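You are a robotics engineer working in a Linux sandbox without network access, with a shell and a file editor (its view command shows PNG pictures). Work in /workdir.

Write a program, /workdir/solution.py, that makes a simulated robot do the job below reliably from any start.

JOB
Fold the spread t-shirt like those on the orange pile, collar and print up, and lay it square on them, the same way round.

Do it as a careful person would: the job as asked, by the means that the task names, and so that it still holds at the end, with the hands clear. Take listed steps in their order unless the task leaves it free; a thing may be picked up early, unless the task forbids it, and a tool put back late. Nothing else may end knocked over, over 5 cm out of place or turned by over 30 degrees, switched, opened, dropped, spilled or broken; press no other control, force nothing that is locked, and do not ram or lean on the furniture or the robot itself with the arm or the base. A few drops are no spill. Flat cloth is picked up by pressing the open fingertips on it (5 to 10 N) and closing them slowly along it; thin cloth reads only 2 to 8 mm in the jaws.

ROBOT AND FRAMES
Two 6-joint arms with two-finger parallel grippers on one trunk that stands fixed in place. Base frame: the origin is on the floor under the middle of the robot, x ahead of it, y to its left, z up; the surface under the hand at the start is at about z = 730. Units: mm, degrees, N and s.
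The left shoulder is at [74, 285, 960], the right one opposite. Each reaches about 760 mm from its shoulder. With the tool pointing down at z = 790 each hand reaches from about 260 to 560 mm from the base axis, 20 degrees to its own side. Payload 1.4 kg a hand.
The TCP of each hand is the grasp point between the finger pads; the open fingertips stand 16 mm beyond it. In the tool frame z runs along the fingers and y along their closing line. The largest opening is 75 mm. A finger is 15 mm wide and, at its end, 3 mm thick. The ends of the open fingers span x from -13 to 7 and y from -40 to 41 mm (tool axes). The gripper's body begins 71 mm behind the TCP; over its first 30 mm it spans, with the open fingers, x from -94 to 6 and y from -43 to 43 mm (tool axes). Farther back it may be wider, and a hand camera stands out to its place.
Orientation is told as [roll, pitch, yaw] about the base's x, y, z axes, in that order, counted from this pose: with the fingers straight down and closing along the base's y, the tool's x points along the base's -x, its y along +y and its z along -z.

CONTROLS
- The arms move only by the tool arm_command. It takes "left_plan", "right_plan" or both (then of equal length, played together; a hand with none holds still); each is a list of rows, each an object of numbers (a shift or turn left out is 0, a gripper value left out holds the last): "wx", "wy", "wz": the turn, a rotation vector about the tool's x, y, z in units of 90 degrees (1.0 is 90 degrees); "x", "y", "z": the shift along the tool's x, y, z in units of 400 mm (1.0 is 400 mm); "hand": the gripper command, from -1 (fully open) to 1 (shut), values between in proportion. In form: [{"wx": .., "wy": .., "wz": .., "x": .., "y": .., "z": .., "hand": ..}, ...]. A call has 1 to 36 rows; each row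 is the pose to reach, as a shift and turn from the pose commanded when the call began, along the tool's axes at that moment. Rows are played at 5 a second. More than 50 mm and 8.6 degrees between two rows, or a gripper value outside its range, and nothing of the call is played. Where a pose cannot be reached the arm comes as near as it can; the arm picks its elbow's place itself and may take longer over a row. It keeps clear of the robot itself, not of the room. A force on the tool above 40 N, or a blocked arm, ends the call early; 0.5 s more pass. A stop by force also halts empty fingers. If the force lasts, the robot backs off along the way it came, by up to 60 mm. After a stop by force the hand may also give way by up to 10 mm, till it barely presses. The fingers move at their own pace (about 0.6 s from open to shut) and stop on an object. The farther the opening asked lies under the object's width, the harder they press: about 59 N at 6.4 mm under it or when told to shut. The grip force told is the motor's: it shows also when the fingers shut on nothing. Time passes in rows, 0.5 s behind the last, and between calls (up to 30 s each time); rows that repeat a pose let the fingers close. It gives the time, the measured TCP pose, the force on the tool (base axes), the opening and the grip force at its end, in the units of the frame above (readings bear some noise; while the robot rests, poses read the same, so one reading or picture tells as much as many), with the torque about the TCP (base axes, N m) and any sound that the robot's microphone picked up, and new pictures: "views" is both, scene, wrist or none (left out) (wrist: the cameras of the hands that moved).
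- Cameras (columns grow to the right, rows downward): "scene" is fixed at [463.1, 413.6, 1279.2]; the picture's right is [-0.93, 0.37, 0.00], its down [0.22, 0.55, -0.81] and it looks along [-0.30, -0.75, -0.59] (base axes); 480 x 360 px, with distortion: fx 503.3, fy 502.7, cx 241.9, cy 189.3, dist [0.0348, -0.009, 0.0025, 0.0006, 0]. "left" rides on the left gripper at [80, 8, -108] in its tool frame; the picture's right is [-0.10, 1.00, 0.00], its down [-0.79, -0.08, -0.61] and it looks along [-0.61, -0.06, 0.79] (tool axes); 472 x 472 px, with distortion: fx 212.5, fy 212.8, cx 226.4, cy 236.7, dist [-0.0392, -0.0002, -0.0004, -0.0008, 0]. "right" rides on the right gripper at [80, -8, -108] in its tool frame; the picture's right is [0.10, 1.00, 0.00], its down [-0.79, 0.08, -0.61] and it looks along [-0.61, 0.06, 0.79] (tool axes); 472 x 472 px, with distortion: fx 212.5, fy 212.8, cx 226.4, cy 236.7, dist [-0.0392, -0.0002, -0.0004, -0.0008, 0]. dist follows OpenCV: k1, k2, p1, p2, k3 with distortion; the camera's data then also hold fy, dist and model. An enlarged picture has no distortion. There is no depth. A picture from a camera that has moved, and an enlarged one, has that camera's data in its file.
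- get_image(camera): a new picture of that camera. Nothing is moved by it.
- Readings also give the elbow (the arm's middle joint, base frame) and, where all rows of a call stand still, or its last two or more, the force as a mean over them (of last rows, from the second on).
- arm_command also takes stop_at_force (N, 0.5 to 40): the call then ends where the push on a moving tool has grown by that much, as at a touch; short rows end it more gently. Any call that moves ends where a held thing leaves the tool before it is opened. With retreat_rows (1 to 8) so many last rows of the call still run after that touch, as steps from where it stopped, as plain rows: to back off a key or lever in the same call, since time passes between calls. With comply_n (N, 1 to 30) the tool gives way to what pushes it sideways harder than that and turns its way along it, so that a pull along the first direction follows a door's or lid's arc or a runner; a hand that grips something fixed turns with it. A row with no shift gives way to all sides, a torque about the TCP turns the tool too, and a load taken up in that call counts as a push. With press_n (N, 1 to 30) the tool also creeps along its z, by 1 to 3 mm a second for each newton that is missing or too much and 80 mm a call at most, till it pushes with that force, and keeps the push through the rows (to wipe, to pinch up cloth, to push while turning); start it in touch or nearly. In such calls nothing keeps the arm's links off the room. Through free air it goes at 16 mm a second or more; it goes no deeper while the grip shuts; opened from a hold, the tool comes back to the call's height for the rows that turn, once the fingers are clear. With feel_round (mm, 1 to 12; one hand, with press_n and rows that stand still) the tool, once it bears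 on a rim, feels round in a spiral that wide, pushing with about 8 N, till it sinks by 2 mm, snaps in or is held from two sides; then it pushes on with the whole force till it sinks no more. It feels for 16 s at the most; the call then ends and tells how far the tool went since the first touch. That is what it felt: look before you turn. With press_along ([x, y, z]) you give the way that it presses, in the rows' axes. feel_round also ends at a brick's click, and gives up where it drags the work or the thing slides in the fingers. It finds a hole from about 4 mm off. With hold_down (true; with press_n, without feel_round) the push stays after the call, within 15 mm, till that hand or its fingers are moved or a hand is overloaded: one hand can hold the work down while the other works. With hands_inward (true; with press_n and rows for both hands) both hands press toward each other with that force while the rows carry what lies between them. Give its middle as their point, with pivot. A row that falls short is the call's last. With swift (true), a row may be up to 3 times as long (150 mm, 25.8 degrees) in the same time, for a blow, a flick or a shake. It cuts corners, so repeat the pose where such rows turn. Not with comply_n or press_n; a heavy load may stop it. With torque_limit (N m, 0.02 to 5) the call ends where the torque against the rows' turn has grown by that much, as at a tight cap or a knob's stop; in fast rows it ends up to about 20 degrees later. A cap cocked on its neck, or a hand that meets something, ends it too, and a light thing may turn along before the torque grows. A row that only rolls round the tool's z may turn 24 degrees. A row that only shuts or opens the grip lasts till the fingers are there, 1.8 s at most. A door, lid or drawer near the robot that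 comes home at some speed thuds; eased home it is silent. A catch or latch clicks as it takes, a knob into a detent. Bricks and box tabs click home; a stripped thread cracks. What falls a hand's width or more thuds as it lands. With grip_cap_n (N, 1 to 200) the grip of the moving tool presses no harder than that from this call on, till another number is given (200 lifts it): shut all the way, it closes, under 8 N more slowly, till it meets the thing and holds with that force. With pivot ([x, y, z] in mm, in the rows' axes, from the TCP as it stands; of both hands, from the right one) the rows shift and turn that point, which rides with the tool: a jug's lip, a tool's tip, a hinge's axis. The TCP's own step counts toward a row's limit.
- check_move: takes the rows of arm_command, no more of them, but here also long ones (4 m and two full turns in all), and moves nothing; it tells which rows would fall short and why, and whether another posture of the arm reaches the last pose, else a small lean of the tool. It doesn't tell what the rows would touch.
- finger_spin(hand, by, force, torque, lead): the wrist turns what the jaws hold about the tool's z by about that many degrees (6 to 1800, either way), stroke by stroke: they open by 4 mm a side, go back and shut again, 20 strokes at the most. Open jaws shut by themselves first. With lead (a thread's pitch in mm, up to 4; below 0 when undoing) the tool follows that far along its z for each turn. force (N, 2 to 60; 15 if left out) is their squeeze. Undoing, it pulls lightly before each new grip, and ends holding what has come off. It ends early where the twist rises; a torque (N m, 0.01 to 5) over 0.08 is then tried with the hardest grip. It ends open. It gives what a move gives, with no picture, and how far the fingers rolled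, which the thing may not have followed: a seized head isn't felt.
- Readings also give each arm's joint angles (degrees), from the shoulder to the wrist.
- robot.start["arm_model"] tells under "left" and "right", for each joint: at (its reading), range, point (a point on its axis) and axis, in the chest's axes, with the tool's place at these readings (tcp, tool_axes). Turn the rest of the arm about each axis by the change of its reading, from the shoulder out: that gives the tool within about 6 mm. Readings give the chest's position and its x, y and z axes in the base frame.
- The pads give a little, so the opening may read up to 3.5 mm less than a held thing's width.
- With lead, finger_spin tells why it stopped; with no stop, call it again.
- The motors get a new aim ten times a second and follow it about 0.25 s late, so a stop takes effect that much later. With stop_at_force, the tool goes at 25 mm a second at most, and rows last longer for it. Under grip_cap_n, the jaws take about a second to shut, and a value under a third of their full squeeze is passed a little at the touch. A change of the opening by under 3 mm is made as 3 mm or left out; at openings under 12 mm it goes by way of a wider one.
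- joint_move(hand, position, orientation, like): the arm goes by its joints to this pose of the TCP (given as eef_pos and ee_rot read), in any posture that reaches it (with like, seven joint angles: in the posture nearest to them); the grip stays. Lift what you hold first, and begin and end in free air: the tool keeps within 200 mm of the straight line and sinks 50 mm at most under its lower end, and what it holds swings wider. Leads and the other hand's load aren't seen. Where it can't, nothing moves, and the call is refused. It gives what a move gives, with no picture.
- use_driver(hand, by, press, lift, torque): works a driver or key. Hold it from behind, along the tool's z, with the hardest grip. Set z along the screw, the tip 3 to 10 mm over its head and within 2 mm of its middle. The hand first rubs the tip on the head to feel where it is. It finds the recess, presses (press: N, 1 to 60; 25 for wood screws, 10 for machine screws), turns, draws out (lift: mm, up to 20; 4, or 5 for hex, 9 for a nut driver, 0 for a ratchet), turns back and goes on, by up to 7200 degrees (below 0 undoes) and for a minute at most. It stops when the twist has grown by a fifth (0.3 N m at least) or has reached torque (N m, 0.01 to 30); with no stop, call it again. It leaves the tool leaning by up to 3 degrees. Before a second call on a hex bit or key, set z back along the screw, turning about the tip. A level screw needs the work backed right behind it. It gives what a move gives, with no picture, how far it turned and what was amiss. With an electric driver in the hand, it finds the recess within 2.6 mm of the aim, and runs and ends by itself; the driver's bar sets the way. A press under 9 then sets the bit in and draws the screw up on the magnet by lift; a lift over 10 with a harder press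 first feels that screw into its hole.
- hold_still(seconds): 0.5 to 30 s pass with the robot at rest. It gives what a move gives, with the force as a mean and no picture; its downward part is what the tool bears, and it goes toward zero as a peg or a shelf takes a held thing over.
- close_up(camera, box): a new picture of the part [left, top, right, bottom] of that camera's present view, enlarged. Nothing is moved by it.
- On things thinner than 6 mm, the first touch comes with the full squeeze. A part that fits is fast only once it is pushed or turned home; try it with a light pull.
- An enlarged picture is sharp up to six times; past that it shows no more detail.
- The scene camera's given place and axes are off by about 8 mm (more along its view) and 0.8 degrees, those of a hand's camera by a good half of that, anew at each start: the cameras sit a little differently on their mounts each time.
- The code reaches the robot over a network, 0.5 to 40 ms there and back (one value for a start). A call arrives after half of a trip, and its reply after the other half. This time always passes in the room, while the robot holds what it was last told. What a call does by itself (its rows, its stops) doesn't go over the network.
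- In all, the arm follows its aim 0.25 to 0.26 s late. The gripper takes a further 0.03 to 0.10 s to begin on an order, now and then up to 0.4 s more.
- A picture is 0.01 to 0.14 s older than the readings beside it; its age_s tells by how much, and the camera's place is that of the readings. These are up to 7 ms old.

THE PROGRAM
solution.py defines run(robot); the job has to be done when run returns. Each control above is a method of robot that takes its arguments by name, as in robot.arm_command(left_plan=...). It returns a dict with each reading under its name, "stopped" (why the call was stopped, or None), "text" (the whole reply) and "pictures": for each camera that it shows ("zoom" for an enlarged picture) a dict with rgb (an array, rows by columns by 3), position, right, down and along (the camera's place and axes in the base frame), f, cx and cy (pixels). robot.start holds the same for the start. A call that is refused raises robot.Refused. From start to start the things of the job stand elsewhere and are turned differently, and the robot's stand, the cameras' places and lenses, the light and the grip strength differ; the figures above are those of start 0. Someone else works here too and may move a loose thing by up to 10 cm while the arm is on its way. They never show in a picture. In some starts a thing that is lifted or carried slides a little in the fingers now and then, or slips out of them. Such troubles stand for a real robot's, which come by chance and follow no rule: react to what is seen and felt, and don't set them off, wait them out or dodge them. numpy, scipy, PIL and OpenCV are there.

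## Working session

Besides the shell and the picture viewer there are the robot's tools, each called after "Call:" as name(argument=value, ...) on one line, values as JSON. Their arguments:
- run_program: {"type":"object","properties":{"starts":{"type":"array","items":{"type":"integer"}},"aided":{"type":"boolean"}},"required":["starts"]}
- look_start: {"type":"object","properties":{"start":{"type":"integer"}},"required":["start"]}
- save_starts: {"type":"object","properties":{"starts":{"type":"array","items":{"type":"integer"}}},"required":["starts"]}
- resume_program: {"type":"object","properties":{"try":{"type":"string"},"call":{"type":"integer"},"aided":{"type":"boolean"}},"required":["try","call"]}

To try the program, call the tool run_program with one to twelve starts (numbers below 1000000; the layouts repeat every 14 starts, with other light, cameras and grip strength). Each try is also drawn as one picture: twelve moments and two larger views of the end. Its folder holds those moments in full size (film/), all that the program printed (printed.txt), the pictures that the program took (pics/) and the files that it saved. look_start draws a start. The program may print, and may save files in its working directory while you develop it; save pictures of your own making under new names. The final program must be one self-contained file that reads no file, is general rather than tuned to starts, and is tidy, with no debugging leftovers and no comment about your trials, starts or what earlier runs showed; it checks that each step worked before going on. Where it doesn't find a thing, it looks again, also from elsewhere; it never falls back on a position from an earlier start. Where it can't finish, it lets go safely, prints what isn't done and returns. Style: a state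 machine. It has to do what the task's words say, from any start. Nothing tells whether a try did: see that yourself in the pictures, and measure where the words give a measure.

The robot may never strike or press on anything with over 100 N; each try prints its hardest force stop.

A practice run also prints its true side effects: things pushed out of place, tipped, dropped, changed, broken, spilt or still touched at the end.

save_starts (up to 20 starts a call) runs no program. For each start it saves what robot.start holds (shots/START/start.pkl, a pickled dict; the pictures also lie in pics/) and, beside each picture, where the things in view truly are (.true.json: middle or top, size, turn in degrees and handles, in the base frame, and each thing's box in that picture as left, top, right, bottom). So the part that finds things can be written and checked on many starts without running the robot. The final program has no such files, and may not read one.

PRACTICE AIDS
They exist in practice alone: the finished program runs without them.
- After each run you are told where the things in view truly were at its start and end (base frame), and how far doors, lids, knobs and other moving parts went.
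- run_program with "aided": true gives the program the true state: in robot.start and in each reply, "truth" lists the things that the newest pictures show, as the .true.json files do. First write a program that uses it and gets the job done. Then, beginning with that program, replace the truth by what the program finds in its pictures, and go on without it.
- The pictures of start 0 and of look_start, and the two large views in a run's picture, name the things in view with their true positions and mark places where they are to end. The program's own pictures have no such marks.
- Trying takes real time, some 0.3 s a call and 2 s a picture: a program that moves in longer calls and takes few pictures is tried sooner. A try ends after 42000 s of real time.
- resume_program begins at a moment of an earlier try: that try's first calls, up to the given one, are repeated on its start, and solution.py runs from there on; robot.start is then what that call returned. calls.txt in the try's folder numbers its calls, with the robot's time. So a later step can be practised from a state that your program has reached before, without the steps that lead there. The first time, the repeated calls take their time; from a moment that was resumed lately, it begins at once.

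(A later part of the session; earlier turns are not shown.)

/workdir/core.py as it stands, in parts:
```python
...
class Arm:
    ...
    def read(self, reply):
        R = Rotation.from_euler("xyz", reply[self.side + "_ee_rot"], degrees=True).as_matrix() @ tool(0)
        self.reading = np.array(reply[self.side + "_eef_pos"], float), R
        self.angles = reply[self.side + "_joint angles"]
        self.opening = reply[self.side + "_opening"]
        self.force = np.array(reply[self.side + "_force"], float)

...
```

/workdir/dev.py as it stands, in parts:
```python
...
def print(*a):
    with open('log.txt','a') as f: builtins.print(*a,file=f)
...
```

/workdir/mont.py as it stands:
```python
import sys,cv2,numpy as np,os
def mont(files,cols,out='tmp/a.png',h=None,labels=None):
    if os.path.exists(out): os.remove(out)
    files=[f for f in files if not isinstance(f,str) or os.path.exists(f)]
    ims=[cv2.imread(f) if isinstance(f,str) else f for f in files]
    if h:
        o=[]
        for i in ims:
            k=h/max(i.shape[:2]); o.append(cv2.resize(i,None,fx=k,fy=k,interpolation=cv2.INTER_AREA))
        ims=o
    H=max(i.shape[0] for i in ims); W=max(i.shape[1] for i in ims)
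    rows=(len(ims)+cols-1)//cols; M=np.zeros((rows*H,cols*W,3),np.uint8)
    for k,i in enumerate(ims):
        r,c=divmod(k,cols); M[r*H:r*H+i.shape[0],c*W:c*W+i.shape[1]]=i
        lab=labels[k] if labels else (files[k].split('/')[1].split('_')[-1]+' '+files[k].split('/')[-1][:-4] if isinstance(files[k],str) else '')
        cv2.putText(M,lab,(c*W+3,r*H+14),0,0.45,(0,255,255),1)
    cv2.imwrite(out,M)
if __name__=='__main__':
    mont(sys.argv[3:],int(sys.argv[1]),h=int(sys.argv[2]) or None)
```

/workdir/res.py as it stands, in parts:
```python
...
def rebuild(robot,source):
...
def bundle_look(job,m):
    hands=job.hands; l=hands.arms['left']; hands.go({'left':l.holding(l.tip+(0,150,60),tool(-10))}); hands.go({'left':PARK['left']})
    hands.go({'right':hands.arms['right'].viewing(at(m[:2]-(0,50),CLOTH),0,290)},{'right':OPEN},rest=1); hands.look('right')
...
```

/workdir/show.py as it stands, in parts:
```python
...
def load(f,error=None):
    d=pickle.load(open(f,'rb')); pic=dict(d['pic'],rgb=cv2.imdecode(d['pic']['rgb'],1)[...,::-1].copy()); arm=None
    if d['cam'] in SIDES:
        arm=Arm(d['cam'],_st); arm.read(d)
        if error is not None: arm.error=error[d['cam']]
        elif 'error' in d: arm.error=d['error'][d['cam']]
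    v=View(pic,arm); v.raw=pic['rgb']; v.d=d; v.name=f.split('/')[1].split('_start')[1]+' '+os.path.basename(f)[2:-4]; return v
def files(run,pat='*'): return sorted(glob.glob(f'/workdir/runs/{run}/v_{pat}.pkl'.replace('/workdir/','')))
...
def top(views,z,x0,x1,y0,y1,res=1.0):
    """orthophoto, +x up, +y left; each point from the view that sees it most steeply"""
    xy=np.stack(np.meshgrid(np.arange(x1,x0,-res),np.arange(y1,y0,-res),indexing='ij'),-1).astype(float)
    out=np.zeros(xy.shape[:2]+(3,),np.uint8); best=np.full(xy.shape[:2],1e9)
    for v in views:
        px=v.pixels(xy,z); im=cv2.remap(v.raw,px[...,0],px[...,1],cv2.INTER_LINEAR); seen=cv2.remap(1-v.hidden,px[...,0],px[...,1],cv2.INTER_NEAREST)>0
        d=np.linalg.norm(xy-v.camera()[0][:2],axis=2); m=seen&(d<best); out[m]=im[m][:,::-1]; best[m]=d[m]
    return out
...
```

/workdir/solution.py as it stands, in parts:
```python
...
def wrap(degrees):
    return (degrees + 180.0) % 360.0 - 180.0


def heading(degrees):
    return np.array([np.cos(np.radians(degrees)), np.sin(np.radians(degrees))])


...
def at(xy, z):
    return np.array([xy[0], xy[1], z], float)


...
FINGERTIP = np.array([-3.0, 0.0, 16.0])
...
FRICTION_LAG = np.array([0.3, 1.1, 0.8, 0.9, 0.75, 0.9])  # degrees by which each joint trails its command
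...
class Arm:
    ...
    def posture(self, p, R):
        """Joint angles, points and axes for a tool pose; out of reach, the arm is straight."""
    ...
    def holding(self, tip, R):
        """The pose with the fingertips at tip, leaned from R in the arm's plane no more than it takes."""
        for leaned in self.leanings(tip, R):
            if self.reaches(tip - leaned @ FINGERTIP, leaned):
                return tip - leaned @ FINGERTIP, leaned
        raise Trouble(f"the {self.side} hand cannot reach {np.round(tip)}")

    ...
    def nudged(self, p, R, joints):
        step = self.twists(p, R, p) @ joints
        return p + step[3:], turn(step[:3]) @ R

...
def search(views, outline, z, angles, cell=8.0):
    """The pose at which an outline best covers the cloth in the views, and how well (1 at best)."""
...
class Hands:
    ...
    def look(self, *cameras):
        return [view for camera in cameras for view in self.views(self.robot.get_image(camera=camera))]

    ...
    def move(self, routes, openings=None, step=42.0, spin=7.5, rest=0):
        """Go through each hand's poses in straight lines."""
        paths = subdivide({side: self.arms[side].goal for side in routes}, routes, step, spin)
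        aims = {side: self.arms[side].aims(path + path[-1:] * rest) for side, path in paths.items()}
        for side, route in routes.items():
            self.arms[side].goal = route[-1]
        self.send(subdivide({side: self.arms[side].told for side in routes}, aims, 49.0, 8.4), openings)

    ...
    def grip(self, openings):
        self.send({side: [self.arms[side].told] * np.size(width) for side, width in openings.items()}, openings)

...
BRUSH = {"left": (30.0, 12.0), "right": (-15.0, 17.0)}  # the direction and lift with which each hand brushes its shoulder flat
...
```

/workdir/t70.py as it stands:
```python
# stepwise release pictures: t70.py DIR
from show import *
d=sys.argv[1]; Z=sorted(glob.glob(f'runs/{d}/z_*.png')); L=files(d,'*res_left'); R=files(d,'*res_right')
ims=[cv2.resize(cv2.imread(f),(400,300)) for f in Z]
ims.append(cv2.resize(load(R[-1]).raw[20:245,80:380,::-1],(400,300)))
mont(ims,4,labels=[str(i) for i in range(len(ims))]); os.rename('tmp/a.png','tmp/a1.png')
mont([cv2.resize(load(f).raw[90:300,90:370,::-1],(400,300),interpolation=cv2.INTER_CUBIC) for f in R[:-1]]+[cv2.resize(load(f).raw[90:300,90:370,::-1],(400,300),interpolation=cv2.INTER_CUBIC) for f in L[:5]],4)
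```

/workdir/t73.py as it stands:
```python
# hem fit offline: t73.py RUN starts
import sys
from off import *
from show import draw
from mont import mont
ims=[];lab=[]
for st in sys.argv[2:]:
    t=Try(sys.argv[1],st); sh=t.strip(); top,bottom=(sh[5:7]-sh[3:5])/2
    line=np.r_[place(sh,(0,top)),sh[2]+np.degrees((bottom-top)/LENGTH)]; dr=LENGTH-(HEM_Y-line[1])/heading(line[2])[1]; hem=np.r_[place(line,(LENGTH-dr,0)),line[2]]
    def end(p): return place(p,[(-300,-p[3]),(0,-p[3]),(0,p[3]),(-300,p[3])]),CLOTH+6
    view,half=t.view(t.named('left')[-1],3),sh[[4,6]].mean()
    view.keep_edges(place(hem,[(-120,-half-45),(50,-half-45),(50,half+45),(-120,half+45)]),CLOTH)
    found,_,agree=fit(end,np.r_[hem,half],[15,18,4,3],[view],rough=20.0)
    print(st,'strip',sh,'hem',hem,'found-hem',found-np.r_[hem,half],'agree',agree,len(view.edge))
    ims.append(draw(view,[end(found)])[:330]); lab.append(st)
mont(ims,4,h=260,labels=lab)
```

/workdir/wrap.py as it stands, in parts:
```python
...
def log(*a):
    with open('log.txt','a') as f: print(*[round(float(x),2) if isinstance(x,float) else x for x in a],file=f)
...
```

View /workdir/tmp/a.png

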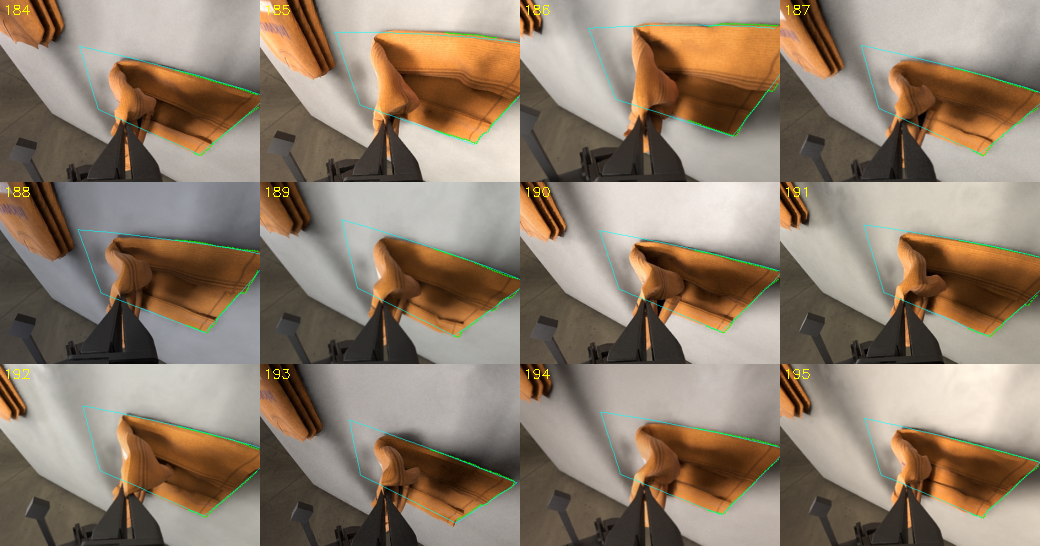

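```bash
cd /workdir; cat t46.py; cat t31.py; python t31.py 072 top
```

```text
import sys, glob
from PIL import Image, ImageDraw
import numpy as np
run=sys.argv[1]; lo,hi=int(sys.argv[2]),int(sys.argv[3])
ds=sorted(glob.glob(f'runs/{run}_start*'), key=lambda d:int(d.split('start')[1]))[lo:hi]
W=Image.new('RGB',(1500,500*((len(ds)+1)//2)*3//4))
def crop(im,box):
    a=np.asarray(im.crop(box).convert('RGB')).astype(int)
    m=(a[...,0]>200)&(a[...,2]>200)&(a[...,1]<90)
    ys,xs=np.nonzero(m)
    if len(xs)==0: return im.crop(box).resize((375,375))
    cx,cy=(xs.min()+xs.max())/2+box[0],(ys.min()+ys.max())/2+box[1]
    r=max(np.ptp(xs),np.ptp(ys))/2+12
    return im.crop((int(cx-r),int(cy-r),int(cx+r),int(cy+r))).resize((375,375),Image.LANCZOS)
for i,d in enumerate(ds):
    im=Image.open(d+'/film.png')
    x,y=(i%2)*750,(i//2)*375
    W.paste(crop(im,(0,600,640,1000)),(x,y)); W.paste(crop(im,(640,600,1280,1000)),(x+375,y))
    ImageDraw.Draw(W).text((x+4,y+4),d.split('/')[-1],fill='white')
W.save('tmp/a.png')
# end views of a clean run from pics/: top view before and after smoothing (t31.py RUN top|oblique|bundle)
import sys,glob,json,cv2,numpy as np
from core import *
from show import top
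from mont import mont
run,kind=sys.argv[1:3]; ims=[];lab=[]
def pic(f):
    d=json.load(open(f[:-3]+'json')); d['rgb']=cv2.imread(f)[...,::-1].copy(); v=View(d); v.raw=d['rgb']; return v
for d in sorted(glob.glob(f'runs/{run}_start*'),key=lambda d:int(d.split('start')[1])):
    s=d.split('start')[1]
    if len(sys.argv)>3 and s not in sys.argv[3:]: continue
    fs=sorted(glob.glob(d+'/pics/*_right.png'))
    if kind=='oblique':
        ims.append(cv2.resize(pic(fs[-1]).raw[:260,90:370,::-1],None,fx=1.15,fy=1.15,interpolation=cv2.INTER_CUBIC)); lab.append(s)
    elif kind=='top':
        p=pic(fs[-10]); g=find_folded(p,PILE_FORM); g=fit(folded_shape,g,[20,20,10,10,10,1],[p])[0]; c=place(g,(g[3]/2,0))
        for f in (fs[-4],fs[-2]):
            im=top([pic(f)],816,c[0]-140,c[0]+140,c[1]-135,c[1]+135,1.25)
            P=folded_shape(g)[0]; cv2.polylines(im,[np.c_[(c[1]+135-P[:,1])/1.25,(c[0]+140-P[:,0])/1.25].astype(np.int32)],True,(255,255,0)); ims.append(im); lab.append(s)
    else:
        ims.append(pic(fs[-8]).raw[:260,90:370,::-1]); lab.append(s)
mont(ims,6 if kind=='top' else 4,labels=lab)
```

View /workdir/tmp/a.png

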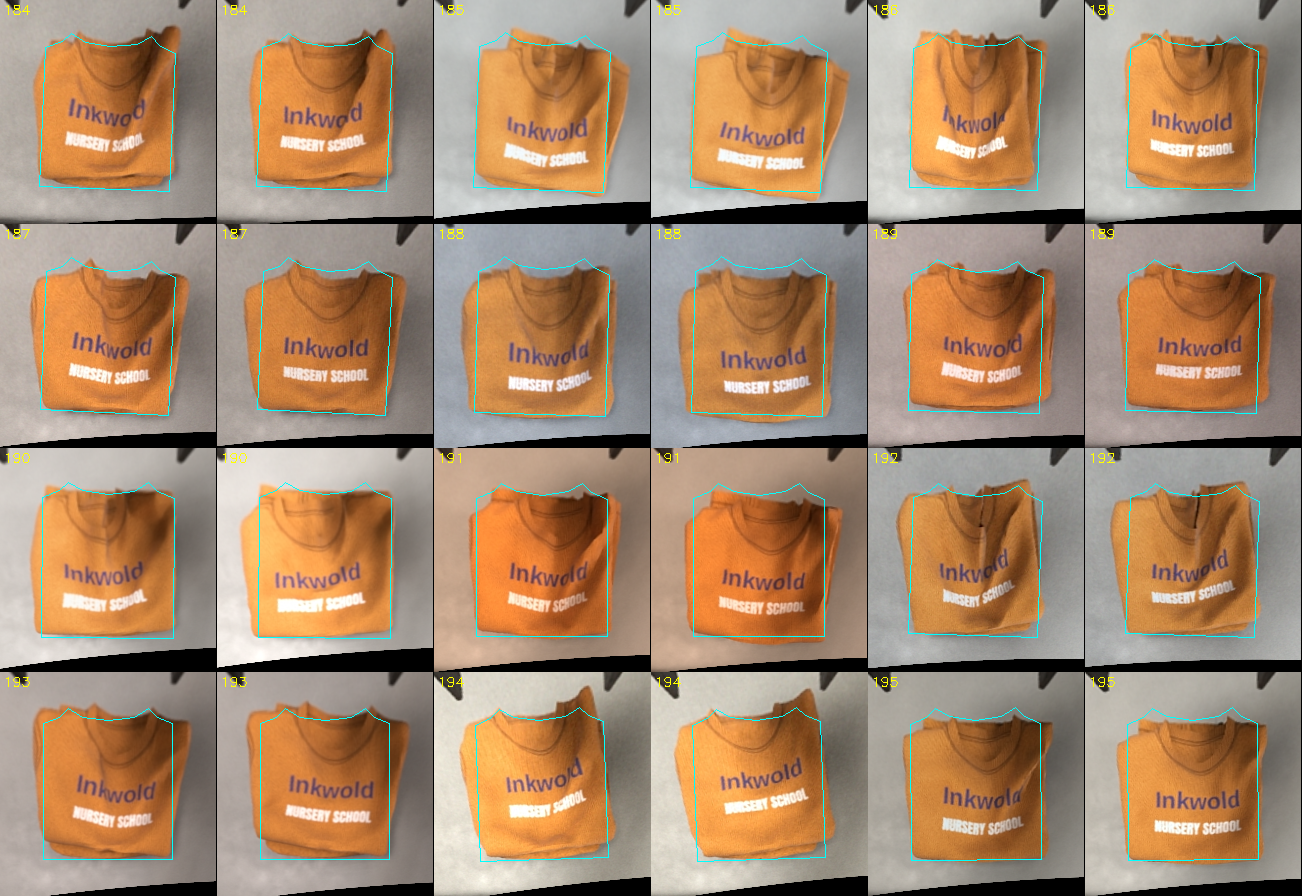

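```bash
cd /workdir; ls runs/073*/ | head -40; python t70.py 073_start194; cat runs/073_start194/log.txt; cat tmp/sol_res.py
```

```text
calls.txt
film
film.png
log.txt
pics
printed.txt
solution.py
trace.pkl
v_000_res_scene.pkl
v_001_res_left.pkl
v_002_res_right.pkl
v_003_res_scene.pkl
v_004_res_left.pkl
v_005_res_right.pkl
v_006_res_scene.pkl
v_007_res_left.pkl
v_008_res_right.pkl
v_009_res_scene.pkl
v_010_res_left.pkl
v_011_res_right.pkl
v_012_res_scene.pkl
v_013_res_left.pkl
v_014_res_right.pkl
v_015_res_scene.pkl
v_016_res_left.pkl
v_017_res_right.pkl
v_018_res_scene.pkl
v_019_res_left.pkl
v_020_res_right.pkl
v_021_res_right.pkl
z_00.png
z_01.png
z_02.png
z_03.png
z_04.png
z_05.png
z_06.png
      T mid [485  26 742] top 773 neck [490  50 766] hem [453  96 513  97] slv [443  74 476  61]
agree [1. 1. 1. 1. 1. 1. 1. 1. 1. 1.]
left [-1.1  0.   1.1 -0.5 -1.7  0.3 -0.3 -0.   0.  -1.2 -0.2  1.5]
right [ 0.2 -0.1 -0.6  1.8 -0.3  2.   0.  -0.   0.   1.   2.4 -1.6]
      T mid [489  28 742] top 776 neck [494  50 767] hem [456  98 516 100] slv [447  76 480  64]
  #4 t117.2 r37 l tip[407,71,755] err[4,0,0] told[-4,0,0] F[0,1,2] op 18.3/0 | r tip[551,60,753] err[4,3,-1] told[-4,-3,1] F[0,0,2] op 18.0/0 
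      T mid [489  29 742] top 776 neck [495  47 767] hem [456  98 515 100] slv [447  76 480  63]
  #8 t118.0 r60 l tip[384,93,753] err[-7,2,-14] told[2,1,16] F[1,-1,-2] op 18.3/0 | r tip[554,79,758] err[1,1,-13] told[-5,0,5] F[-6,-3,2] op 18.0/0 
      T mid [495  38 743] top 779 neck [499  46 763] hem [454 102 513 112] slv [447  80 482  71]
      T mid [494  39 743] top 774 neck [499  49 765] hem [453 103 512 113] slv [446  80 482  72]
  #12 t118.8 r83 l tip[371,115,754] err[-9,4,-12] told[3,-2,15] F[1,-1,-2] op 18.3/0 | r tip[557,97,756] err[-1,-3,-15] told[3,7,10] F[-8,-4,2] op 18.0/0 
      T mid [500  49 743] top 775 neck [506  60 766] hem [452 109 511 125] slv [449  86 484  80]
  #16 t119.6 r106 l tip[379,115,783] err[1,0,-7] told[0,0,13] F[0,-1,-2] op 18.3/0 | r tip[559,103,762] err[0,-1,-27] told[0,6,36] F[6,4,-2] op 18.0/0 
      T mid [503  53 743] top 774 neck [508  64 765] hem [453 111 512 129] slv [450  88 486  84]
  #20 t120.6 r135 l tip[381,105,809] err[-1,-2,-5] told[4,-4,15] F[0,1,-1] op 18.3/0 | r tip[557,98,792] err[0,2,-22] told[4,-2,37] F[-1,0,-2] op 18.0/0 
      T mid [503  53 744] top 787 neck [506  63 762] hem [453 111 511 130] slv [450  88 486  84]
  #24 t121.7 r158 l tip[393,85,860] err[2,-6,-5] told[0,2,15] F[1,1,-1] op 18.3/0 | r tip[560,84,856] err[7,5,-8] told[-7,-8,19] F[5,3,1] op 18.0/0 
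      T mid [503  53 744] top 784 neck [506  63 761] hem [453 111 511 130] slv [450  88 486  84]
  #28 t123.4 r176 l tip[395,229,910] err[2,-7,-10] told[-2,11,7] F[-4,0,-1] op 18.3/0 
  #29 t125.2 r177 l tip[309,427,970] err[-5,-3,-5] told[4,3,13] F[-1,0,-2] op 18.3/0 
  #30 t126.9 r178 r tip[473,-7,867] err[-2,2,-23] told[2,-1,36] F[0,0,-3] op 75.1/0 
import sys; sys.path.insert(0,'/workdir')
import res
def run(robot): res.stepwise(robot,'072')
```

View /workdir/tmp/a1.png

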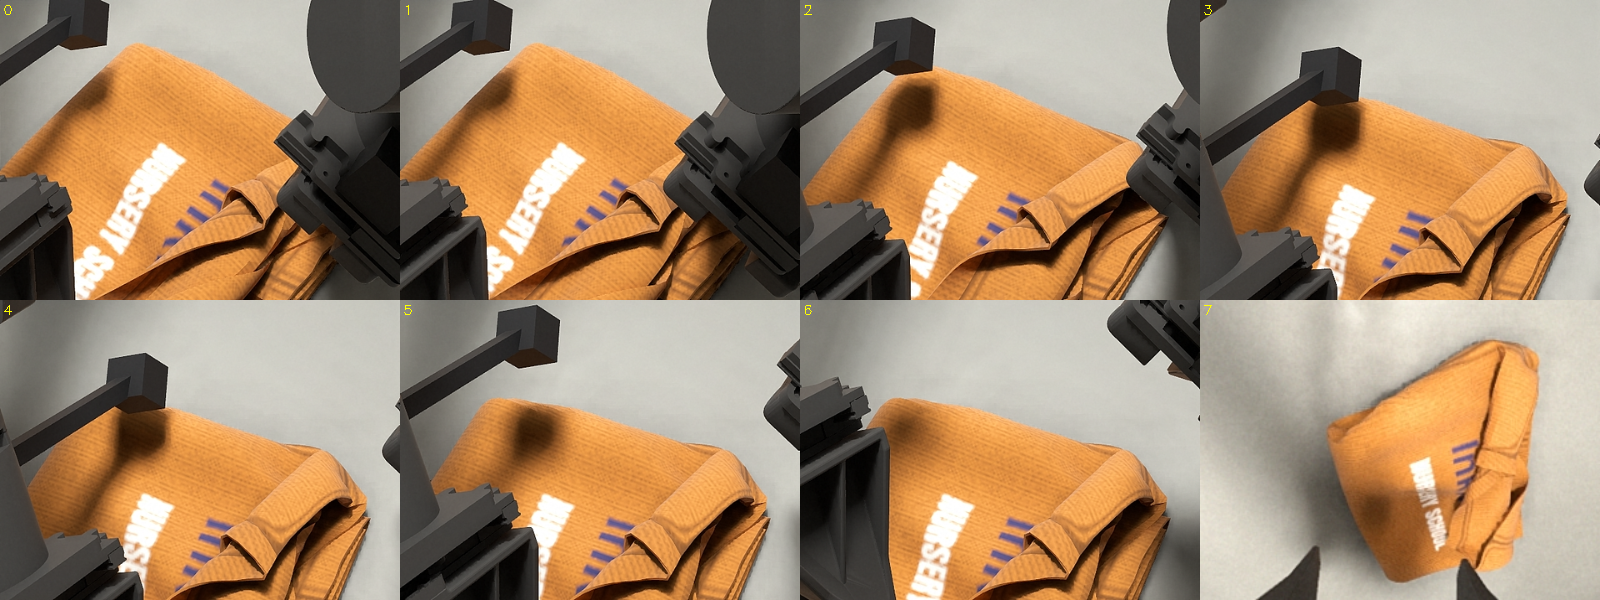

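View /workdir/tmp/a.png

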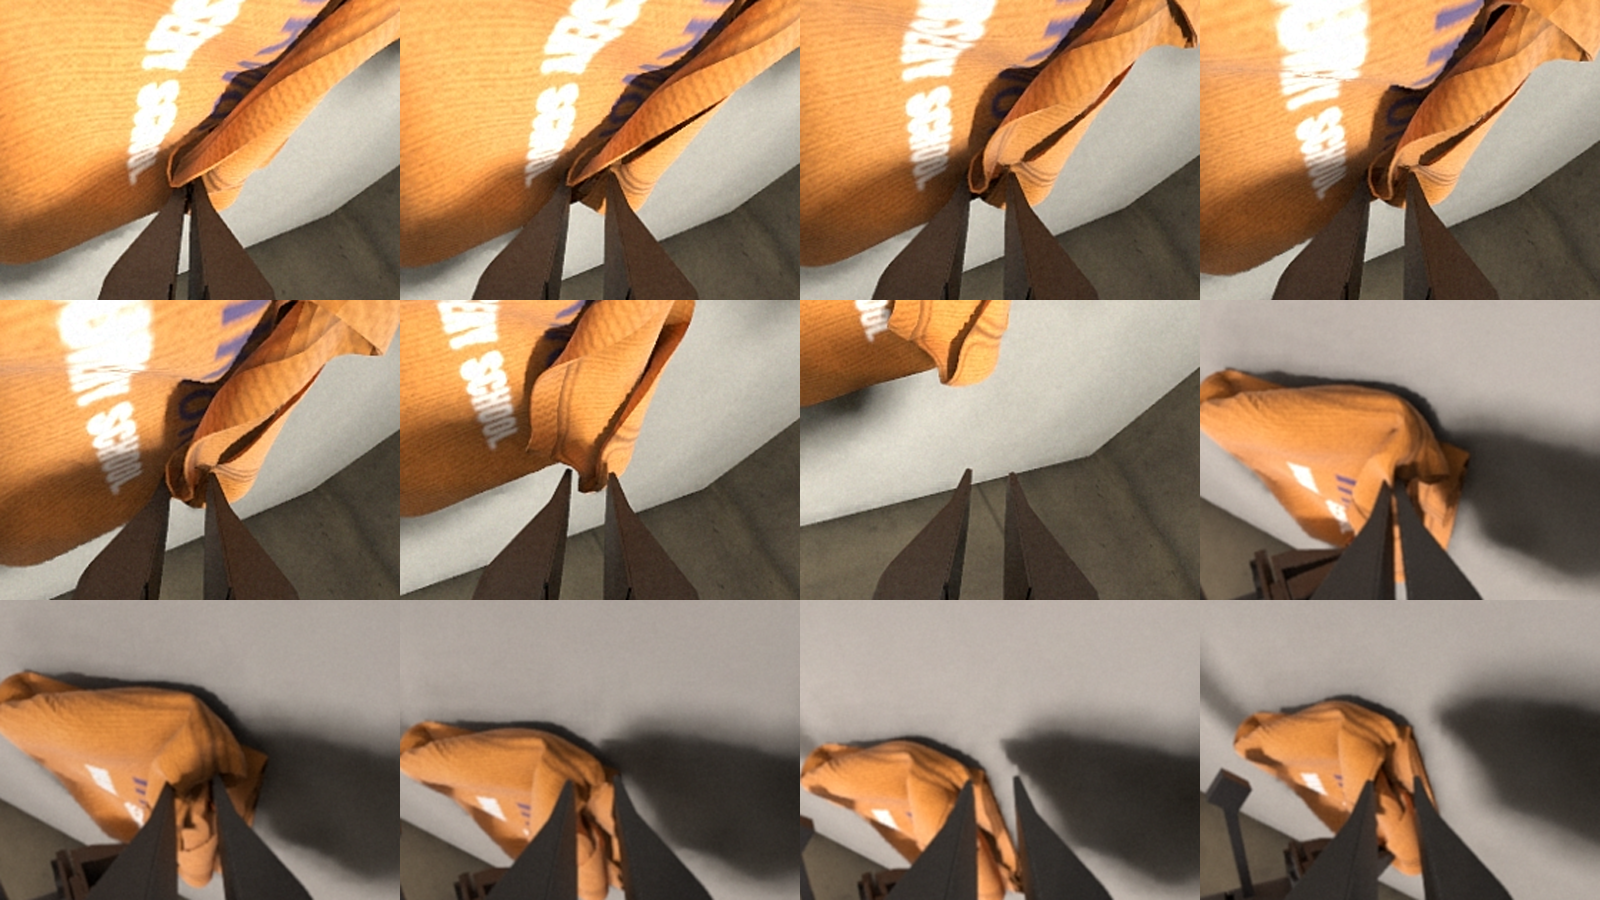

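```bash
cd /workdir; for d in runs/068_* runs/069_* runs/070_*; do echo -n "$d: "; grep -h "> grips" $d/log.txt | tail -1 | tr -d '\n'; grep -h "> overhang" $d/log.txt | tail -2 | tr -d '\n';  grep -h "> hem" $d/log.txt | tail -1; done; cat t62.py; cat t61.py
```

```text
runs/068_start160:   > grips [36.8 61.1] [-11.    6.2] [ 36.3 -61.1] [-13.1  -0.6]  > overhang left 24  > overhang right 22  > hem [449.4  98.7  98.3] [-40.2  -1.3   8.1] [1.] 104
runs/068_start161:   > grips [35.5 65.5] [-10.9   2.6] [ 38.3 -54.8] [-16.2   1.7]  > overhang left 25  > overhang right 27  > hem [484.3 100.7  89.3] [-1.1  0.7 -0.7] [1.] 96
runs/068_start162:   > grips [36.7 61.5] [0.9 4.3] [ 41.9 -67.6] [-8.8  6.7]  > overhang left 22  > overhang right 24  > hem [477.8  97.9  97.7] [-16.1  -2.1   2.8] [1.] 98
runs/068_start163:   > grips [37.3 58.5] [-1.8 -0.1] [ 37.3 -63.7] [-12.1   2.9]  > overhang left 24  > overhang right 23  > hem [494.6  98.   84.6] [ 2.7 -2.  -1.7] [1.] 93
runs/068_start164:   > grips [41.  75.2] [-9.4  8. ] [ 41.4 -62.3] [-2.6  7.3]  > overhang left 24  > overhang right 27  > hem [488.9 109.2  93.7] [-4.6  9.2  2.1] [1.] 94
runs/068_start165:   > grips [37.6 62.4] [-7.6  4.3] [ 36.8 -58.9] [-17.5   1.2]  > overhang left 24  > overhang right 27  > hem [479.7  87.9  93.2] [-16.2 -12.1   2.9] [1.] 99
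runs/068_start166:   > grips [43.6 49.3] [-6.1  1.2] [ 33.5 -52.5] [-19.4  -0.8]  > overhang left 32  > overhang right 20  > hem [500.3 101.4  89.5] [5.3 1.4 0. ] [0.9] 98
runs/068_start167:   > grips [31.9 54. ] [-8.4  4.7] [ 40.7 -62.6] [-16.1  -0.2]  > overhang left 23  > overhang right 27  > hem [501.7  98.2  94.6] [-4.8 -1.8  0.1] [1.] 102
runs/068_start168:   > grips [38.5 49.6] [-0.   2.3] [ 36.1 -63.8] [-11.   -2.4]  > overhang left 27  > overhang right 22  > hem [484.3  91.8  97.4] [-16.6  -8.2   0.5] [0.9] 95
runs/068_start169:   > grips [36.2 62.2] [-7.5  5.2] [ 35.1 -55.2] [-12.2  -1.9]  > overhang left 21  > overhang right 23  > hem [500.7 101.7  88.5] [ 4.2  1.7 -2.6] [1.] 91
runs/068_start170:   > grips [43.6 41.6] [-3.1  5.5] [ 35.5 -52.7] [-10.6  -2.8]  > overhang left 37  > overhang right 20  > hem [484.5 106.  102. ] [-22.6   6.    2.7] [1.] 101
runs/068_start171:   > grips [39.4 67.8] [-2.5 10.4] [ 35.3 -47.5] [-21.4   4.2]  > overhang left 23  > overhang right 25  > hem [492.3  95.9  95.9] [ 3.1 -4.1  2. ] [1.] 91
runs/069_start148:   > grips [34.3 49.5] [2.2 3.7] [ 38.2 -65.4] [-8.   9.1]  > overhang left 25  > overhang right 25  > hem [495.  98.  95.] [ 0.7 -2.   1.5] [0.9] 92
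runs/069_start149:   > grips [38.9 64.7] [-7.4  2.9] [ 39.3 -63.5] [-21.8  -2.2]  > overhang left 23  > overhang right 22  > hem [444.  100.7  93.1] [-47.8   0.7   5.6] [0.9] 99
runs/069_start150:   > grips [38.3 71.5] [-4.5  0.6] [ 42.  -64.5] [-6.   6.9]  > overhang left 23  > overhang right 25  > hem [493.9  99.5  81.6] [ 8.6 -0.5 -4.7] [0.9] 92
runs/069_start151:   > grips [48.3 59.3] [-5.   7.7] [ 34.9 -51.9] [-7.9  9.6]  > overhang left 30  > overhang right 22  > hem [502.6  96.6  87.9] [13.5 -3.4 -1.4] [1.] 89
runs/069_start152:   > grips [31.9 51.3] [-7.3  1.2] [ 38.5 -64. ] [-13.6   0.2]  > overhang left 27  > overhang right 23  > hem [498.3 103.4  90.6] [10.2  3.4 -1.8] [1.] 89
runs/069_start153:   > grips [36.6 62. ] [-5.9  1. ] [ 40.3 -65.1] [-10.6   2.1]  > overhang left 23  > overhang right 23  > hem [491.4  95.2  96.9] [-16.2  -4.8   1.9] [1.] 93
runs/069_start154:   > grips [34.  54.7] [1.2 3.5] [ 39.4 -66.9] [0.8 7.9]  > overhang left 25  > overhang right 24  > hem [486.1  97.9  94.5] [-10.2  -2.1  -0.5] [1.] 92
runs/069_start155:   > grips [54.7 32.3] [-6.5  7.4] [ 38.2 -66.8] [-11.6   4.4]  > overhang left 31  > overhang right 24  > hem [464.6  95.5  90.5] [-8.3 -4.5  2.6] [1.] 93
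runs/069_start156:   > grips [39.4 56.4] [-9.4 12.9] [ 36.1 -51.9] [-12.3  10.6]  > overhang left 23  > overhang right 25  > hem [497.4  99.2  97.6] [-2.5 -0.8  2.7] [1.] 94
runs/069_start157:   > grips [31.8 59.4] [0.2 8.9] [ 35.4 -58.1] [-13.6   6.1]  > overhang left 21  > overhang right 25  > hem [485.7 104.7 100.3] [-10.9   4.7   4.8] [1.] 95
runs/069_start158:   > grips [37.1 46.1] [-2.6  6. ] [ 35. -59.] [-14.3   7.4]  > overhang left 31  > overhang right 23  > hem [482.6 102.   91.7] [-0.8  2.   1.6] [0.9] 93
runs/069_start159:   > grips [36.1 50.4] [-5.6  4.8] [ 36.8 -63.1] [-16.2  -1.4]  > overhang left 26  > overhang right 21  > hem [487.1 108.   91. ] [-3.6  8.  -0.4] [1.] 92
runs/070_start148:   > grips [40.1 42.8] [ 4.6 -0.2] [ 36.6 -68.9] [-12.8   1.5]  > overhang left 36  > overhang right 20  > hem [498.8  90.2  92.4] [ 2.  -9.8 -2.5] [1.] 94
runs/070_start149:   > grips [37.9 66.7] [-5.6  4.1] [ 37.2 -60.9] [-12.9   5.6]  > overhang left 22  > overhang right 22  > hem [455.8 102.   93.4] [-29.1   2.    5.4] [1.] 97
runs/070_start150:   > grips [35. 66.] [-5.   2.1] [ 40.7 -66.3] [-10.2   1.8]  > overhang left 25  > overhang right 24  > hem [475.6  98.7  85.7] [-18.3  -1.3  -2.5] [0.9] 95
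runs/070_start151:   > grips [35.5 45.9] [-1.7  4.3] [ 35.6 -59.1] [-11.2   9.8]  > overhang left 27  > overhang right 23  > hem [504.1 102.5  87. ] [15.3  2.5 -2.9] [1.] 90
runs/070_start153:   > grips [37.9 59.2] [-4.6  2. ] [ 40.8 -64.9] [-10.2   6.9]  > overhang left 26  > overhang right 25  > hem [510.5  92.8  84.2] [15.1 -7.2 -2.4] [1.] 79
runs/070_start155:   > grips [54.3 40.5] [-3.1  2.6] [ 36.5 -63. ] [-2.  11.5]  > overhang left 32  > overhang right 21  > hem [500.5 101.3  89.1] [ 9.5  1.3 -2.8] [1.] 92
runs/070_start156:   > grips [41.5 55.4] [-5.8  8.2] [ 36.7 -55.1] [-14.9  11.6]  > overhang left 28  > overhang right 24  > hem [490.7 106.9  93.2] [-7.1  6.9  2.2] [0.9] 98
runs/070_start157:   > grips [39.6 48.8] [0.2 9.2] [ 34.8 -60.7] [-18.8   3.7]  > overhang left 34  > overhang right 20  > hem [459.6 101.5  97.5] [-28.4   1.5   6.5] [1.] 94
runs/070_start158:   > grips [33.3 52. ] [-2.4  7. ] [ 37.3 -61.9] [-10.   11.8]  > overhang left 23  > overhang right 27  > hem [476.5 102.4  92.3] [-6.4  2.4  2.6] [1.] 93
runs/070_start161:   > grips [35.9 68.5] [-12.6   5.6] [ 38.4 -52.8] [-20.8   2. ]  > overhang left 22  > overhang right 31  > hem [489.4  95.7  91.2] [ 8.3 -4.3 -1. ] [1.] 91
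runs/070_start166:   > grips [34.  54.7] [-5.9 -0.1] [ 34.4 -54.5] [-18.1  -0.7]  > overhang left 26  > overhang right 25  > hem [493.1  97.4  92.5] [ 4.6 -2.6  0.2] [1.] 92
runs/070_start168:   > grips [35.9 40.2] [-0.9  3.5] [ 38.9 -67.8] [-4.2  6.3]  > overhang left 28  > overhang right 24  > hem [468.6  96.2  99.5] [-28.   -3.8   2.1] [0.9] 94
# bundles from above (aided runs): t62.py RUN [starts]
from show import *
run=sys.argv[1]; ims=[];lab=[]
for d in sorted(glob.glob(f'runs/{run}_start*'),key=lambda d:int(d.split('start')[1])):
    d=d[5:]
    if len(sys.argv)>2 and d.split('start')[1] not in sys.argv[2:]: continue
    C=files(d,'*carry_right')
    if len(C)<3: continue
    v=load(C[2]); t=[t for t in v.d['truth'] if 'neck' in t][0]; pc=np.array(t['centre'][:2]); r=.7
    im=top([v],748,pc[0]-120,pc[0]+120,pc[1]-130,pc[1]+130,r)
    def px(P): return np.c_[(pc[1]+130-P[:,1])/r,(pc[0]+120-P[:,0])/r].astype(np.int32)
    for P in [t['neck']]+t['own_corners'][:2]: cv2.circle(im,tuple(px(np.array([P[:2]]))[0].tolist()),3,(0,255,0),-1)
    ims.append(im); lab.append('%s top %d'%(d.replace('_start',' '),t['top_z']-730))
mont(ims,4,labels=lab)
# hem drag during the halving: t61.py RUN...
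import sys,glob,re,numpy as np
np.set_printoptions(precision=0,suppress=True,linewidth=200)
def T(l):
    g=[np.array(x.split(),float) for x in re.findall(r'\[([^\]]*)\]',l)]
    return dict(mid=g[0],neck=g[1],hem=g[2].reshape(2,2),slv=g[3].reshape(2,2))
for run in sys.argv[1:]:
  for d in sorted(glob.glob(f'runs/{run}_start*')):
    L=open(d+'/log.txt').read().split('\n')
    try: i=[k for k,l in enumerate(L) if l.startswith('  > hem')][0]
    except IndexError: continue
    j=[k for k,l in enumerate(L) if k>i and l.startswith('== ')][0]
    g=[l for l in L[:i] if '> grips' in l][-1]; g=np.array(' '.join(re.findall(r'\[([^\]]*)\]',g)).split(),float)
    top=[T(l) for l in L[:i] if ' T mid' in l][-1]; after=[T(l) for l in L[i:j] if ' T mid' in l]
    hem=np.array(re.findall(r'\[([^\]]*)\]',L[i])[0].split(),float)
    land=[l for l in L[i:j] if ' tip[' in l][0]; tips=np.array([x.split(',') for x in re.findall(r'tip\[([^\]]*)\]',land)],float); op=re.findall(r'op ([\d.]+)',land)
    a=after[0]; b=after[-1]
    srt=lambda h:h[np.argsort(top['hem'][:,0])]
    print(d[5:],'grips u %2.0f %2.0f v %3.0f %3.0f'%(g[0],g[4],g[1],g[5]),'op',*op,'hemfit',hem,'-true',hem[:2]-top['hem'].mean(0),'tips-hem',(tips[:,:2]-hem[:2]).ravel(),'drag',(srt(a['hem'])-srt(top['hem'])).ravel(),'rel',(srt(b['hem'])-srt(a['hem'])).ravel(),'neck-hem',b['neck'][:2]-b['hem'].mean(0))
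```

```bash
cd /workdir; cat >> res.py <<'E'
def run_number(): return int(re.search(r'runs/(\d+)_start',os.getcwd()).group(1)) if 'runs/' in os.getcwd() else max(int(d.split('/')[-1][:3]) for d in glob.glob('/workdir/runs/[0-9]*_start*'))
def assume_lag(arm,came_from):
    p,R=arm.pose; d=wrap(arm.posture(p,R)[0]-arm.posture(p+came_from,R)[0])
    arm.lag=np.clip(d,-FRICTION_LAG,FRICTION_LAG); arm.told=arm.nudged(*arm.reading,arm.lag); W.log('told-reading',arm.side,arm.told[0]-arm.reading[0])
LEFT=[(22,12),(45,12),(50,35),(22,110)]
RELEASES={0:(18,[(22,17),(45,17),(50,35),(22,110)]),
          1:(18,[(0,16),(45,30),(50,45),(22,110)]),
          2:(18,[(-8,20),(-12,45),(-8,70),(0,110)]),
          3:(30,[(22,25),(45,25),(50,40),(22,110)])}
def release_variant(robot,source,k):
    job,spy=rebuild(robot,source); hands,arms=job.hands,job.arms; W.log('variant',k,RELEASES[k])
    for a in arms.values(): assume_lag(a,np.array([0,-8,32.]))
    m=(arms['left'].tip+arms['right'].tip)/2
    hands.look('right')
    op,way=RELEASES[k]; hands.grip({'left':18.0,'right':float(op)})
    routes={}
    for s,w in (('left',LEFT),('right',way)):
        p,R=arms[s].goal; routes[s]=[arms[s].holding(p+R@FINGERTIP+at(heading(90+BRUSH[s][0])*f,z),R) for f,z in w]
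    hands.move({s:r[:2] for s,r in routes.items()},step=28.0); hands.look('right')
    hands.move({s:r[2:] for s,r in routes.items()},step=28.0)
    bundle_look(job,m)
E
cat > tmp/sol_res.py <<'E'
import sys; sys.path.insert(0,'/workdir')
import res
def run(robot): res.release_variant(robot,'072',(res.run_number()-74)%4)
E
cp tmp/sol_res.py solution.py; grep -n "getcwd\|runs/" rel.py exp.py | head
```

```text
exp.py:15:    n=int(re.search(r'(\d+)_',os.path.basename(os.getcwd())).group(1))
```

```bash
cd /workdir; sed -n 10,20p exp.py; grep -n "basename\|run" rel.py | head; python - <<'E'
import re
s=open('/workdir/res.py').read()
s=re.sub(r"def run_number\(\):.*\n","def run_number(): return int(re.search(r'(\\\\d+)_',os.path.basename(os.getcwd())).group(1))\n",s)
open('/workdir/res.py','w').write(s)
E
grep -n run_number res.py
```

```text
   34:dict(STROKES=both(((110,10),90))+[((55,52),90)]),
   35:dict(STROKES=both(((110,10),90))+[((105,55),170),((105,-55),-170)]),
   36:dict(),
   }
def vary(start):
    n=int(re.search(r'(\d+)_',os.path.basename(os.getcwd())).group(1))
    for k,x in {**BASE,**V.get(n,{})}.items(): setattr(core,k,x)
    return n,V.get(n)

import cv2,wrap as W
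def zoom(job,cam,point,half,name):
49:def run_number(): return int(re.search(r'(\d+)_',os.path.basename(os.getcwd())).group(1))
```

Call:
resume_program(try="072_start194", call=93, aided=true)

```text
start 194: the program ran to its end; ended at 129 s after 9 calls; force stops 0; side effects: none; picture: runs/074_start194/film.png
truly, at the start (base frame, mm): orange t-shirt middle [428.0, 1.0, 732.0], its own corners (two of the hem, then the upper outer ends) [[590.0, -195.0, 732.0], [664.0, 97.0, 732.0], [387.0, 249.0, 733.0], [274.0, -197.0, 733.0]], the middle of its top edge [254.0, 45.0, 732.0], 100% lying open; folded orange t-shirt middle [312.0, -421.0, 781.0], turned -90.0 degrees; folded orange t-shirt middle [318.0, -423.0, 760.0], turned -89.0 degrees; folded orange t-shirt middle [312.0, -418.0, 740.0], turned -91.0 degrees
truly, at the end (base frame, mm): orange t-shirt middle [496.0, 48.0, 744.0], its own corners (two of the hem, then the upper outer ends) [[448.0, 107.0, 742.0], [506.0, 124.0, 742.0], [443.0, 84.0, 742.0], [479.0, 79.0, 735.0]], the middle of its top edge [499.0, 56.0, 760.0], 26% lying open; folded orange t-shirt middle [312.0, -421.0, 781.0], turned -90.0 degrees; folded orange t-shirt middle [318.0, -423.0, 760.0], turned -89.0 degrees
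```

Call:
resume_program(try="072_start194", call=93, aided=true)

```text
start 194: the program ran to its end; ended at 129 s after 9 calls; force stops 0; side effects: none; picture: runs/075_start194/film.png
truly, at the start (base frame, mm): orange t-shirt middle [428.0, 1.0, 732.0], its own corners (two of the hem, then the upper outer ends) [[590.0, -195.0, 732.0], [664.0, 97.0, 732.0], [387.0, 249.0, 733.0], [274.0, -197.0, 733.0]], the middle of its top edge [254.0, 45.0, 732.0], 100% lying open; folded orange t-shirt middle [312.0, -421.0, 781.0], turned -90.0 degrees; folded orange t-shirt middle [318.0, -423.0, 760.0], turned -89.0 degrees; folded orange t-shirt middle [312.0, -418.0, 740.0], turned -91.0 degrees
truly, at the end (base frame, mm): orange t-shirt middle [488.0, 34.0, 744.0], its own corners (two of the hem, then the upper outer ends) [[452.0, 100.0, 741.0], [510.0, 108.0, 740.0], [443.0, 78.0, 742.0], [478.0, 67.0, 735.0]], the middle of its top edge [493.0, 44.0, 760.0], 26% lying open; folded orange t-shirt middle [312.0, -421.0, 781.0], turned -90.0 degrees; folded orange t-shirt middle [318.0, -423.0, 760.0], turned -89.0 degrees
```

Call:
resume_program(try="072_start194", call=93, aided=true)

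```text
start 194: the program ran to its end; ended at 129 s after 9 calls; force stops 0; side effects: none; picture: runs/076_start194/film.png
truly, at the start (base frame, mm): orange t-shirt middle [428.0, 1.0, 732.0], its own corners (two of the hem, then the upper outer ends) [[590.0, -195.0, 732.0], [664.0, 97.0, 732.0], [387.0, 249.0, 733.0], [274.0, -197.0, 733.0]], the middle of its top edge [254.0, 45.0, 732.0], 100% lying open; folded orange t-shirt middle [312.0, -421.0, 781.0], turned -90.0 degrees; folded orange t-shirt middle [318.0, -423.0, 760.0], turned -89.0 degrees; folded orange t-shirt middle [312.0, -418.0, 740.0], turned -91.0 degrees
truly, at the end (base frame, mm): orange t-shirt middle [486.0, 28.0, 744.0], its own corners (two of the hem, then the upper outer ends) [[456.0, 98.0, 741.0], [513.0, 101.0, 743.0], [445.0, 76.0, 742.0], [479.0, 63.0, 735.0]], the middle of its top edge [484.0, 41.0, 764.0], 26% lying open; folded orange t-shirt middle [312.0, -421.0, 781.0], turned -90.0 degrees
```

Call:
resume_program(try="072_start194", call=93, aided=true)

```text
start 194: the program ran to its end; ended at 124 s after 9 calls; force stops 0; side effects: none; picture: runs/077_start194/film.png
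truly, at the start (base frame, mm): orange t-shirt middle [428.0, 1.0, 732.0], its own corners (two of the hem, then the upper outer ends) [[590.0, -195.0, 732.0], [664.0, 97.0, 732.0], [387.0, 249.0, 733.0], [274.0, -197.0, 733.0]], the middle of its top edge [254.0, 45.0, 732.0], 100% lying open; folded orange t-shirt middle [312.0, -421.0, 781.0], turned -90.0 degrees; folded orange t-shirt middle [318.0, -423.0, 760.0], turned -89.0 degrees; folded orange t-shirt middle [312.0, -418.0, 740.0], turned -91.0 degrees
truly, at the end (base frame, mm): orange t-shirt middle [489.0, 35.0, 741.0], its own corners (two of the hem, then the upper outer ends) [[456.0, 98.0, 740.0], [516.0, 103.0, 737.0], [446.0, 76.0, 742.0], [480.0, 64.0, 735.0]], the middle of its top edge [474.0, 139.0, 733.0], 31% lying open; folded orange t-shirt middle [312.0, -421.0, 781.0], turned -90.0 degrees; folded orange t-shirt middle [318.0, -423.0, 760.0], turned -89.0 degrees
```

```bash
cd /workdir; cat > t74.py <<'E'
# release variants: t74.py DIR...
from show import *
ims=[];lab=[]
for d in sys.argv[1:]:
    R=files(d,'*res_right'); v=load(R[-1]); t=[t for t in v.d['truth'] if 'neck' in t][0]; pc=np.array([490,25.]) if len(sys.argv)<0 else np.array(t['centre'][:2]); r=.75
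    im=top([v],748,pc[0]-125,pc[0]+125,pc[1]-135,pc[1]+135,r)
    def px(P): return np.c_[(pc[1]+135-P[:,1])/r,(pc[0]+125-P[:,0])/r].astype(np.int32)
    for P in [t['neck']]+t['own_corners'][:2]: cv2.circle(im,tuple(px(np.array([P[:2]]))[0].tolist()),3,(0,255,0),-1)
    im=np.ascontiguousarray(np.rot90(im,-1)); H=im.shape[0]
    ims.append(np.vstack([im,cv2.resize(load(R[-2]).raw[90:300,90:370,::-1],(im.shape[1],250))])); lab.append(d+' top %d'%(t['top_z']-730))
    L=open(f'runs/{d}/log.txt').read().split('\n'); print(d); print('\n'.join(l for l in L if 'variant' in l or 'told-' in l or ('|' in l))); print([l for l in L if 'T mid' in l][0]); print([l for l in L if 'T mid' in l][-1])
mont(ims,4,labels=lab)
E
python t74.py 074_start194 075_start194 076_start194 077_start194
```

```text
074_start194
variant 0 (18, [(22, 17), (45, 17), (50, 35), (22, 110)])
told-reading left [-5.6  3.3 -8.9]
told-reading right [ 1.8  3.9 -5.3]
  #2 t121.4 r59 l tip[405,71,754] err[3,0,-1] told[-8,4,-8] F[0,0,1] op 18.3/0 | r tip[552,60,755] err[5,3,1] told[-3,1,-6] F[1,0,2] op 18.0/0 
  #3 t122.7 r72 l tip[382,109,766] err[2,-2,-1] told[-3,2,5] F[2,-1,-1] op 18.3/0 | r tip[556,99,761] err[-3,-1,-10] told[5,4,4] F[-4,-3,2] op 18.0/0 
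  #5 t124.1 r82 l tip[399,84,867] err[7,-7,2] told[-4,5,7] F[0,1,-1] op 18.3/0 | r tip[555,79,852] err[2,1,-12] told[-2,-3,24] F[0,1,-1] op 18.0/0 
      T mid [485  26 742] top 773 neck [490  50 766] hem [453  96 513  97] slv [443  74 476  61]
      T mid [496  48 744] top 787 neck [498  56 760] hem [448 107 506 124] slv [443  84 479  79]
075_start194
variant 1 (18, [(0, 16), (45, 30), (50, 45), (22, 110)])
told-reading left [-5.6  3.3 -8.9]
told-reading right [ 1.8  3.9 -5.3]
  #2 t121.4 r55 l tip[405,71,754] err[3,0,-1] told[-8,4,-8] F[0,0,1] op 18.3/0 | r tip[552,60,755] err[5,3,1] told[-3,1,-6] F[1,0,2] op 18.0/0 
  #3 t122.5 r66 l tip[377,110,762] err[-3,-1,-4] told[2,2,9] F[2,-1,-2] op 18.3/0 | r tip[557,100,780] err[-1,0,-4] told[4,4,-1] F[-6,-3,3] op 18.0/0 
  #5 t124.0 r77 l tip[394,87,865] err[2,-4,0] told[1,2,9] F[-1,1,-2] op 18.3/0 | r tip[553,77,852] err[0,-1,-12] told[-1,-2,20] F[3,2,-1] op 18.0/0 
      T mid [485  26 742] top 773 neck [490  50 766] hem [453  96 513  97] slv [443  74 476  61]
      T mid [488  34 744] top 794 neck [493  44 760] hem [452 100 510 108] slv [443  78 478  67]
076_start194
variant 2 (18, [(-8, 20), (-12, 45), (-8, 70), (0, 110)])
told-reading left [-5.6  3.3 -8.9]
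told-reading right [ 1.8  3.9 -5.3]
  #2 t121.4 r56 l tip[405,71,754] err[3,0,-1] told[-8,4,-8] F[0,0,1] op 18.3/0 | r tip[552,60,755] err[5,3,1] told[-3,1,-6] F[1,0,2] op 18.0/0 
  #3 t122.3 r66 l tip[384,109,766] err[3,-2,-1] told[-5,2,5] F[2,-1,-1] op 18.3/0 | r tip[541,43,780] err[-3,-2,-19] told[0,-2,24] F[5,3,0] op 18.0/0 
  #5 t123.9 r74 l tip[393,87,865] err[1,-4,0] told[2,2,9] F[0,1,-2] op 18.3/0 | r tip[542,55,843] err[-4,-2,-20] told[3,6,35] F[1,0,-2] op 18.0/0 
      T mid [485  26 742] top 773 neck [490  50 766] hem [453  96 513  97] slv [443  74 476  61]
      T mid [486  28 744] top 776 neck [484  41 764] hem [456  98 513 101] slv [445  76 479  63]
077_start194
variant 3 (30, [(22, 25), (45, 25), (50, 40), (22, 110)])
told-reading left [-5.6  3.3 -8.9]
told-reading right [ 1.8  3.9 -5.3]
  #2 t116.8 r10 l tip[406,71,754] err[3,0,-1] told[-9,4,-8] F[0,0,1] op 18.3/0 | r tip[553,61,756] err[6,4,2] told[-4,0,-8] F[1,0,3] op 29.9/0 
  #3 t117.9 r20 l tip[378,110,762] err[-2,-1,-5] told[0,2,9] F[2,-1,-2] op 18.3/0 | r tip[554,97,769] err[-5,-3,-10] told[7,7,4] F[-7,-4,2] op 30.2/0 
  #5 t119.3 r32 l tip[398,84,867] err[6,-7,2] told[-3,5,7] F[0,1,-1] op 18.3/0 | r tip[555,79,851] err[2,1,-13] told[-2,-3,24] F[2,2,0] op 30.2/0 
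      T mid [485  26 742] top 773 neck [490  50 766] hem [453  96 513  97] slv [443  74 476  61]
      T mid [489  35 741] top 771 neck [474 139 733] hem [456  98 516 103] slv [446  76 480  64]
```

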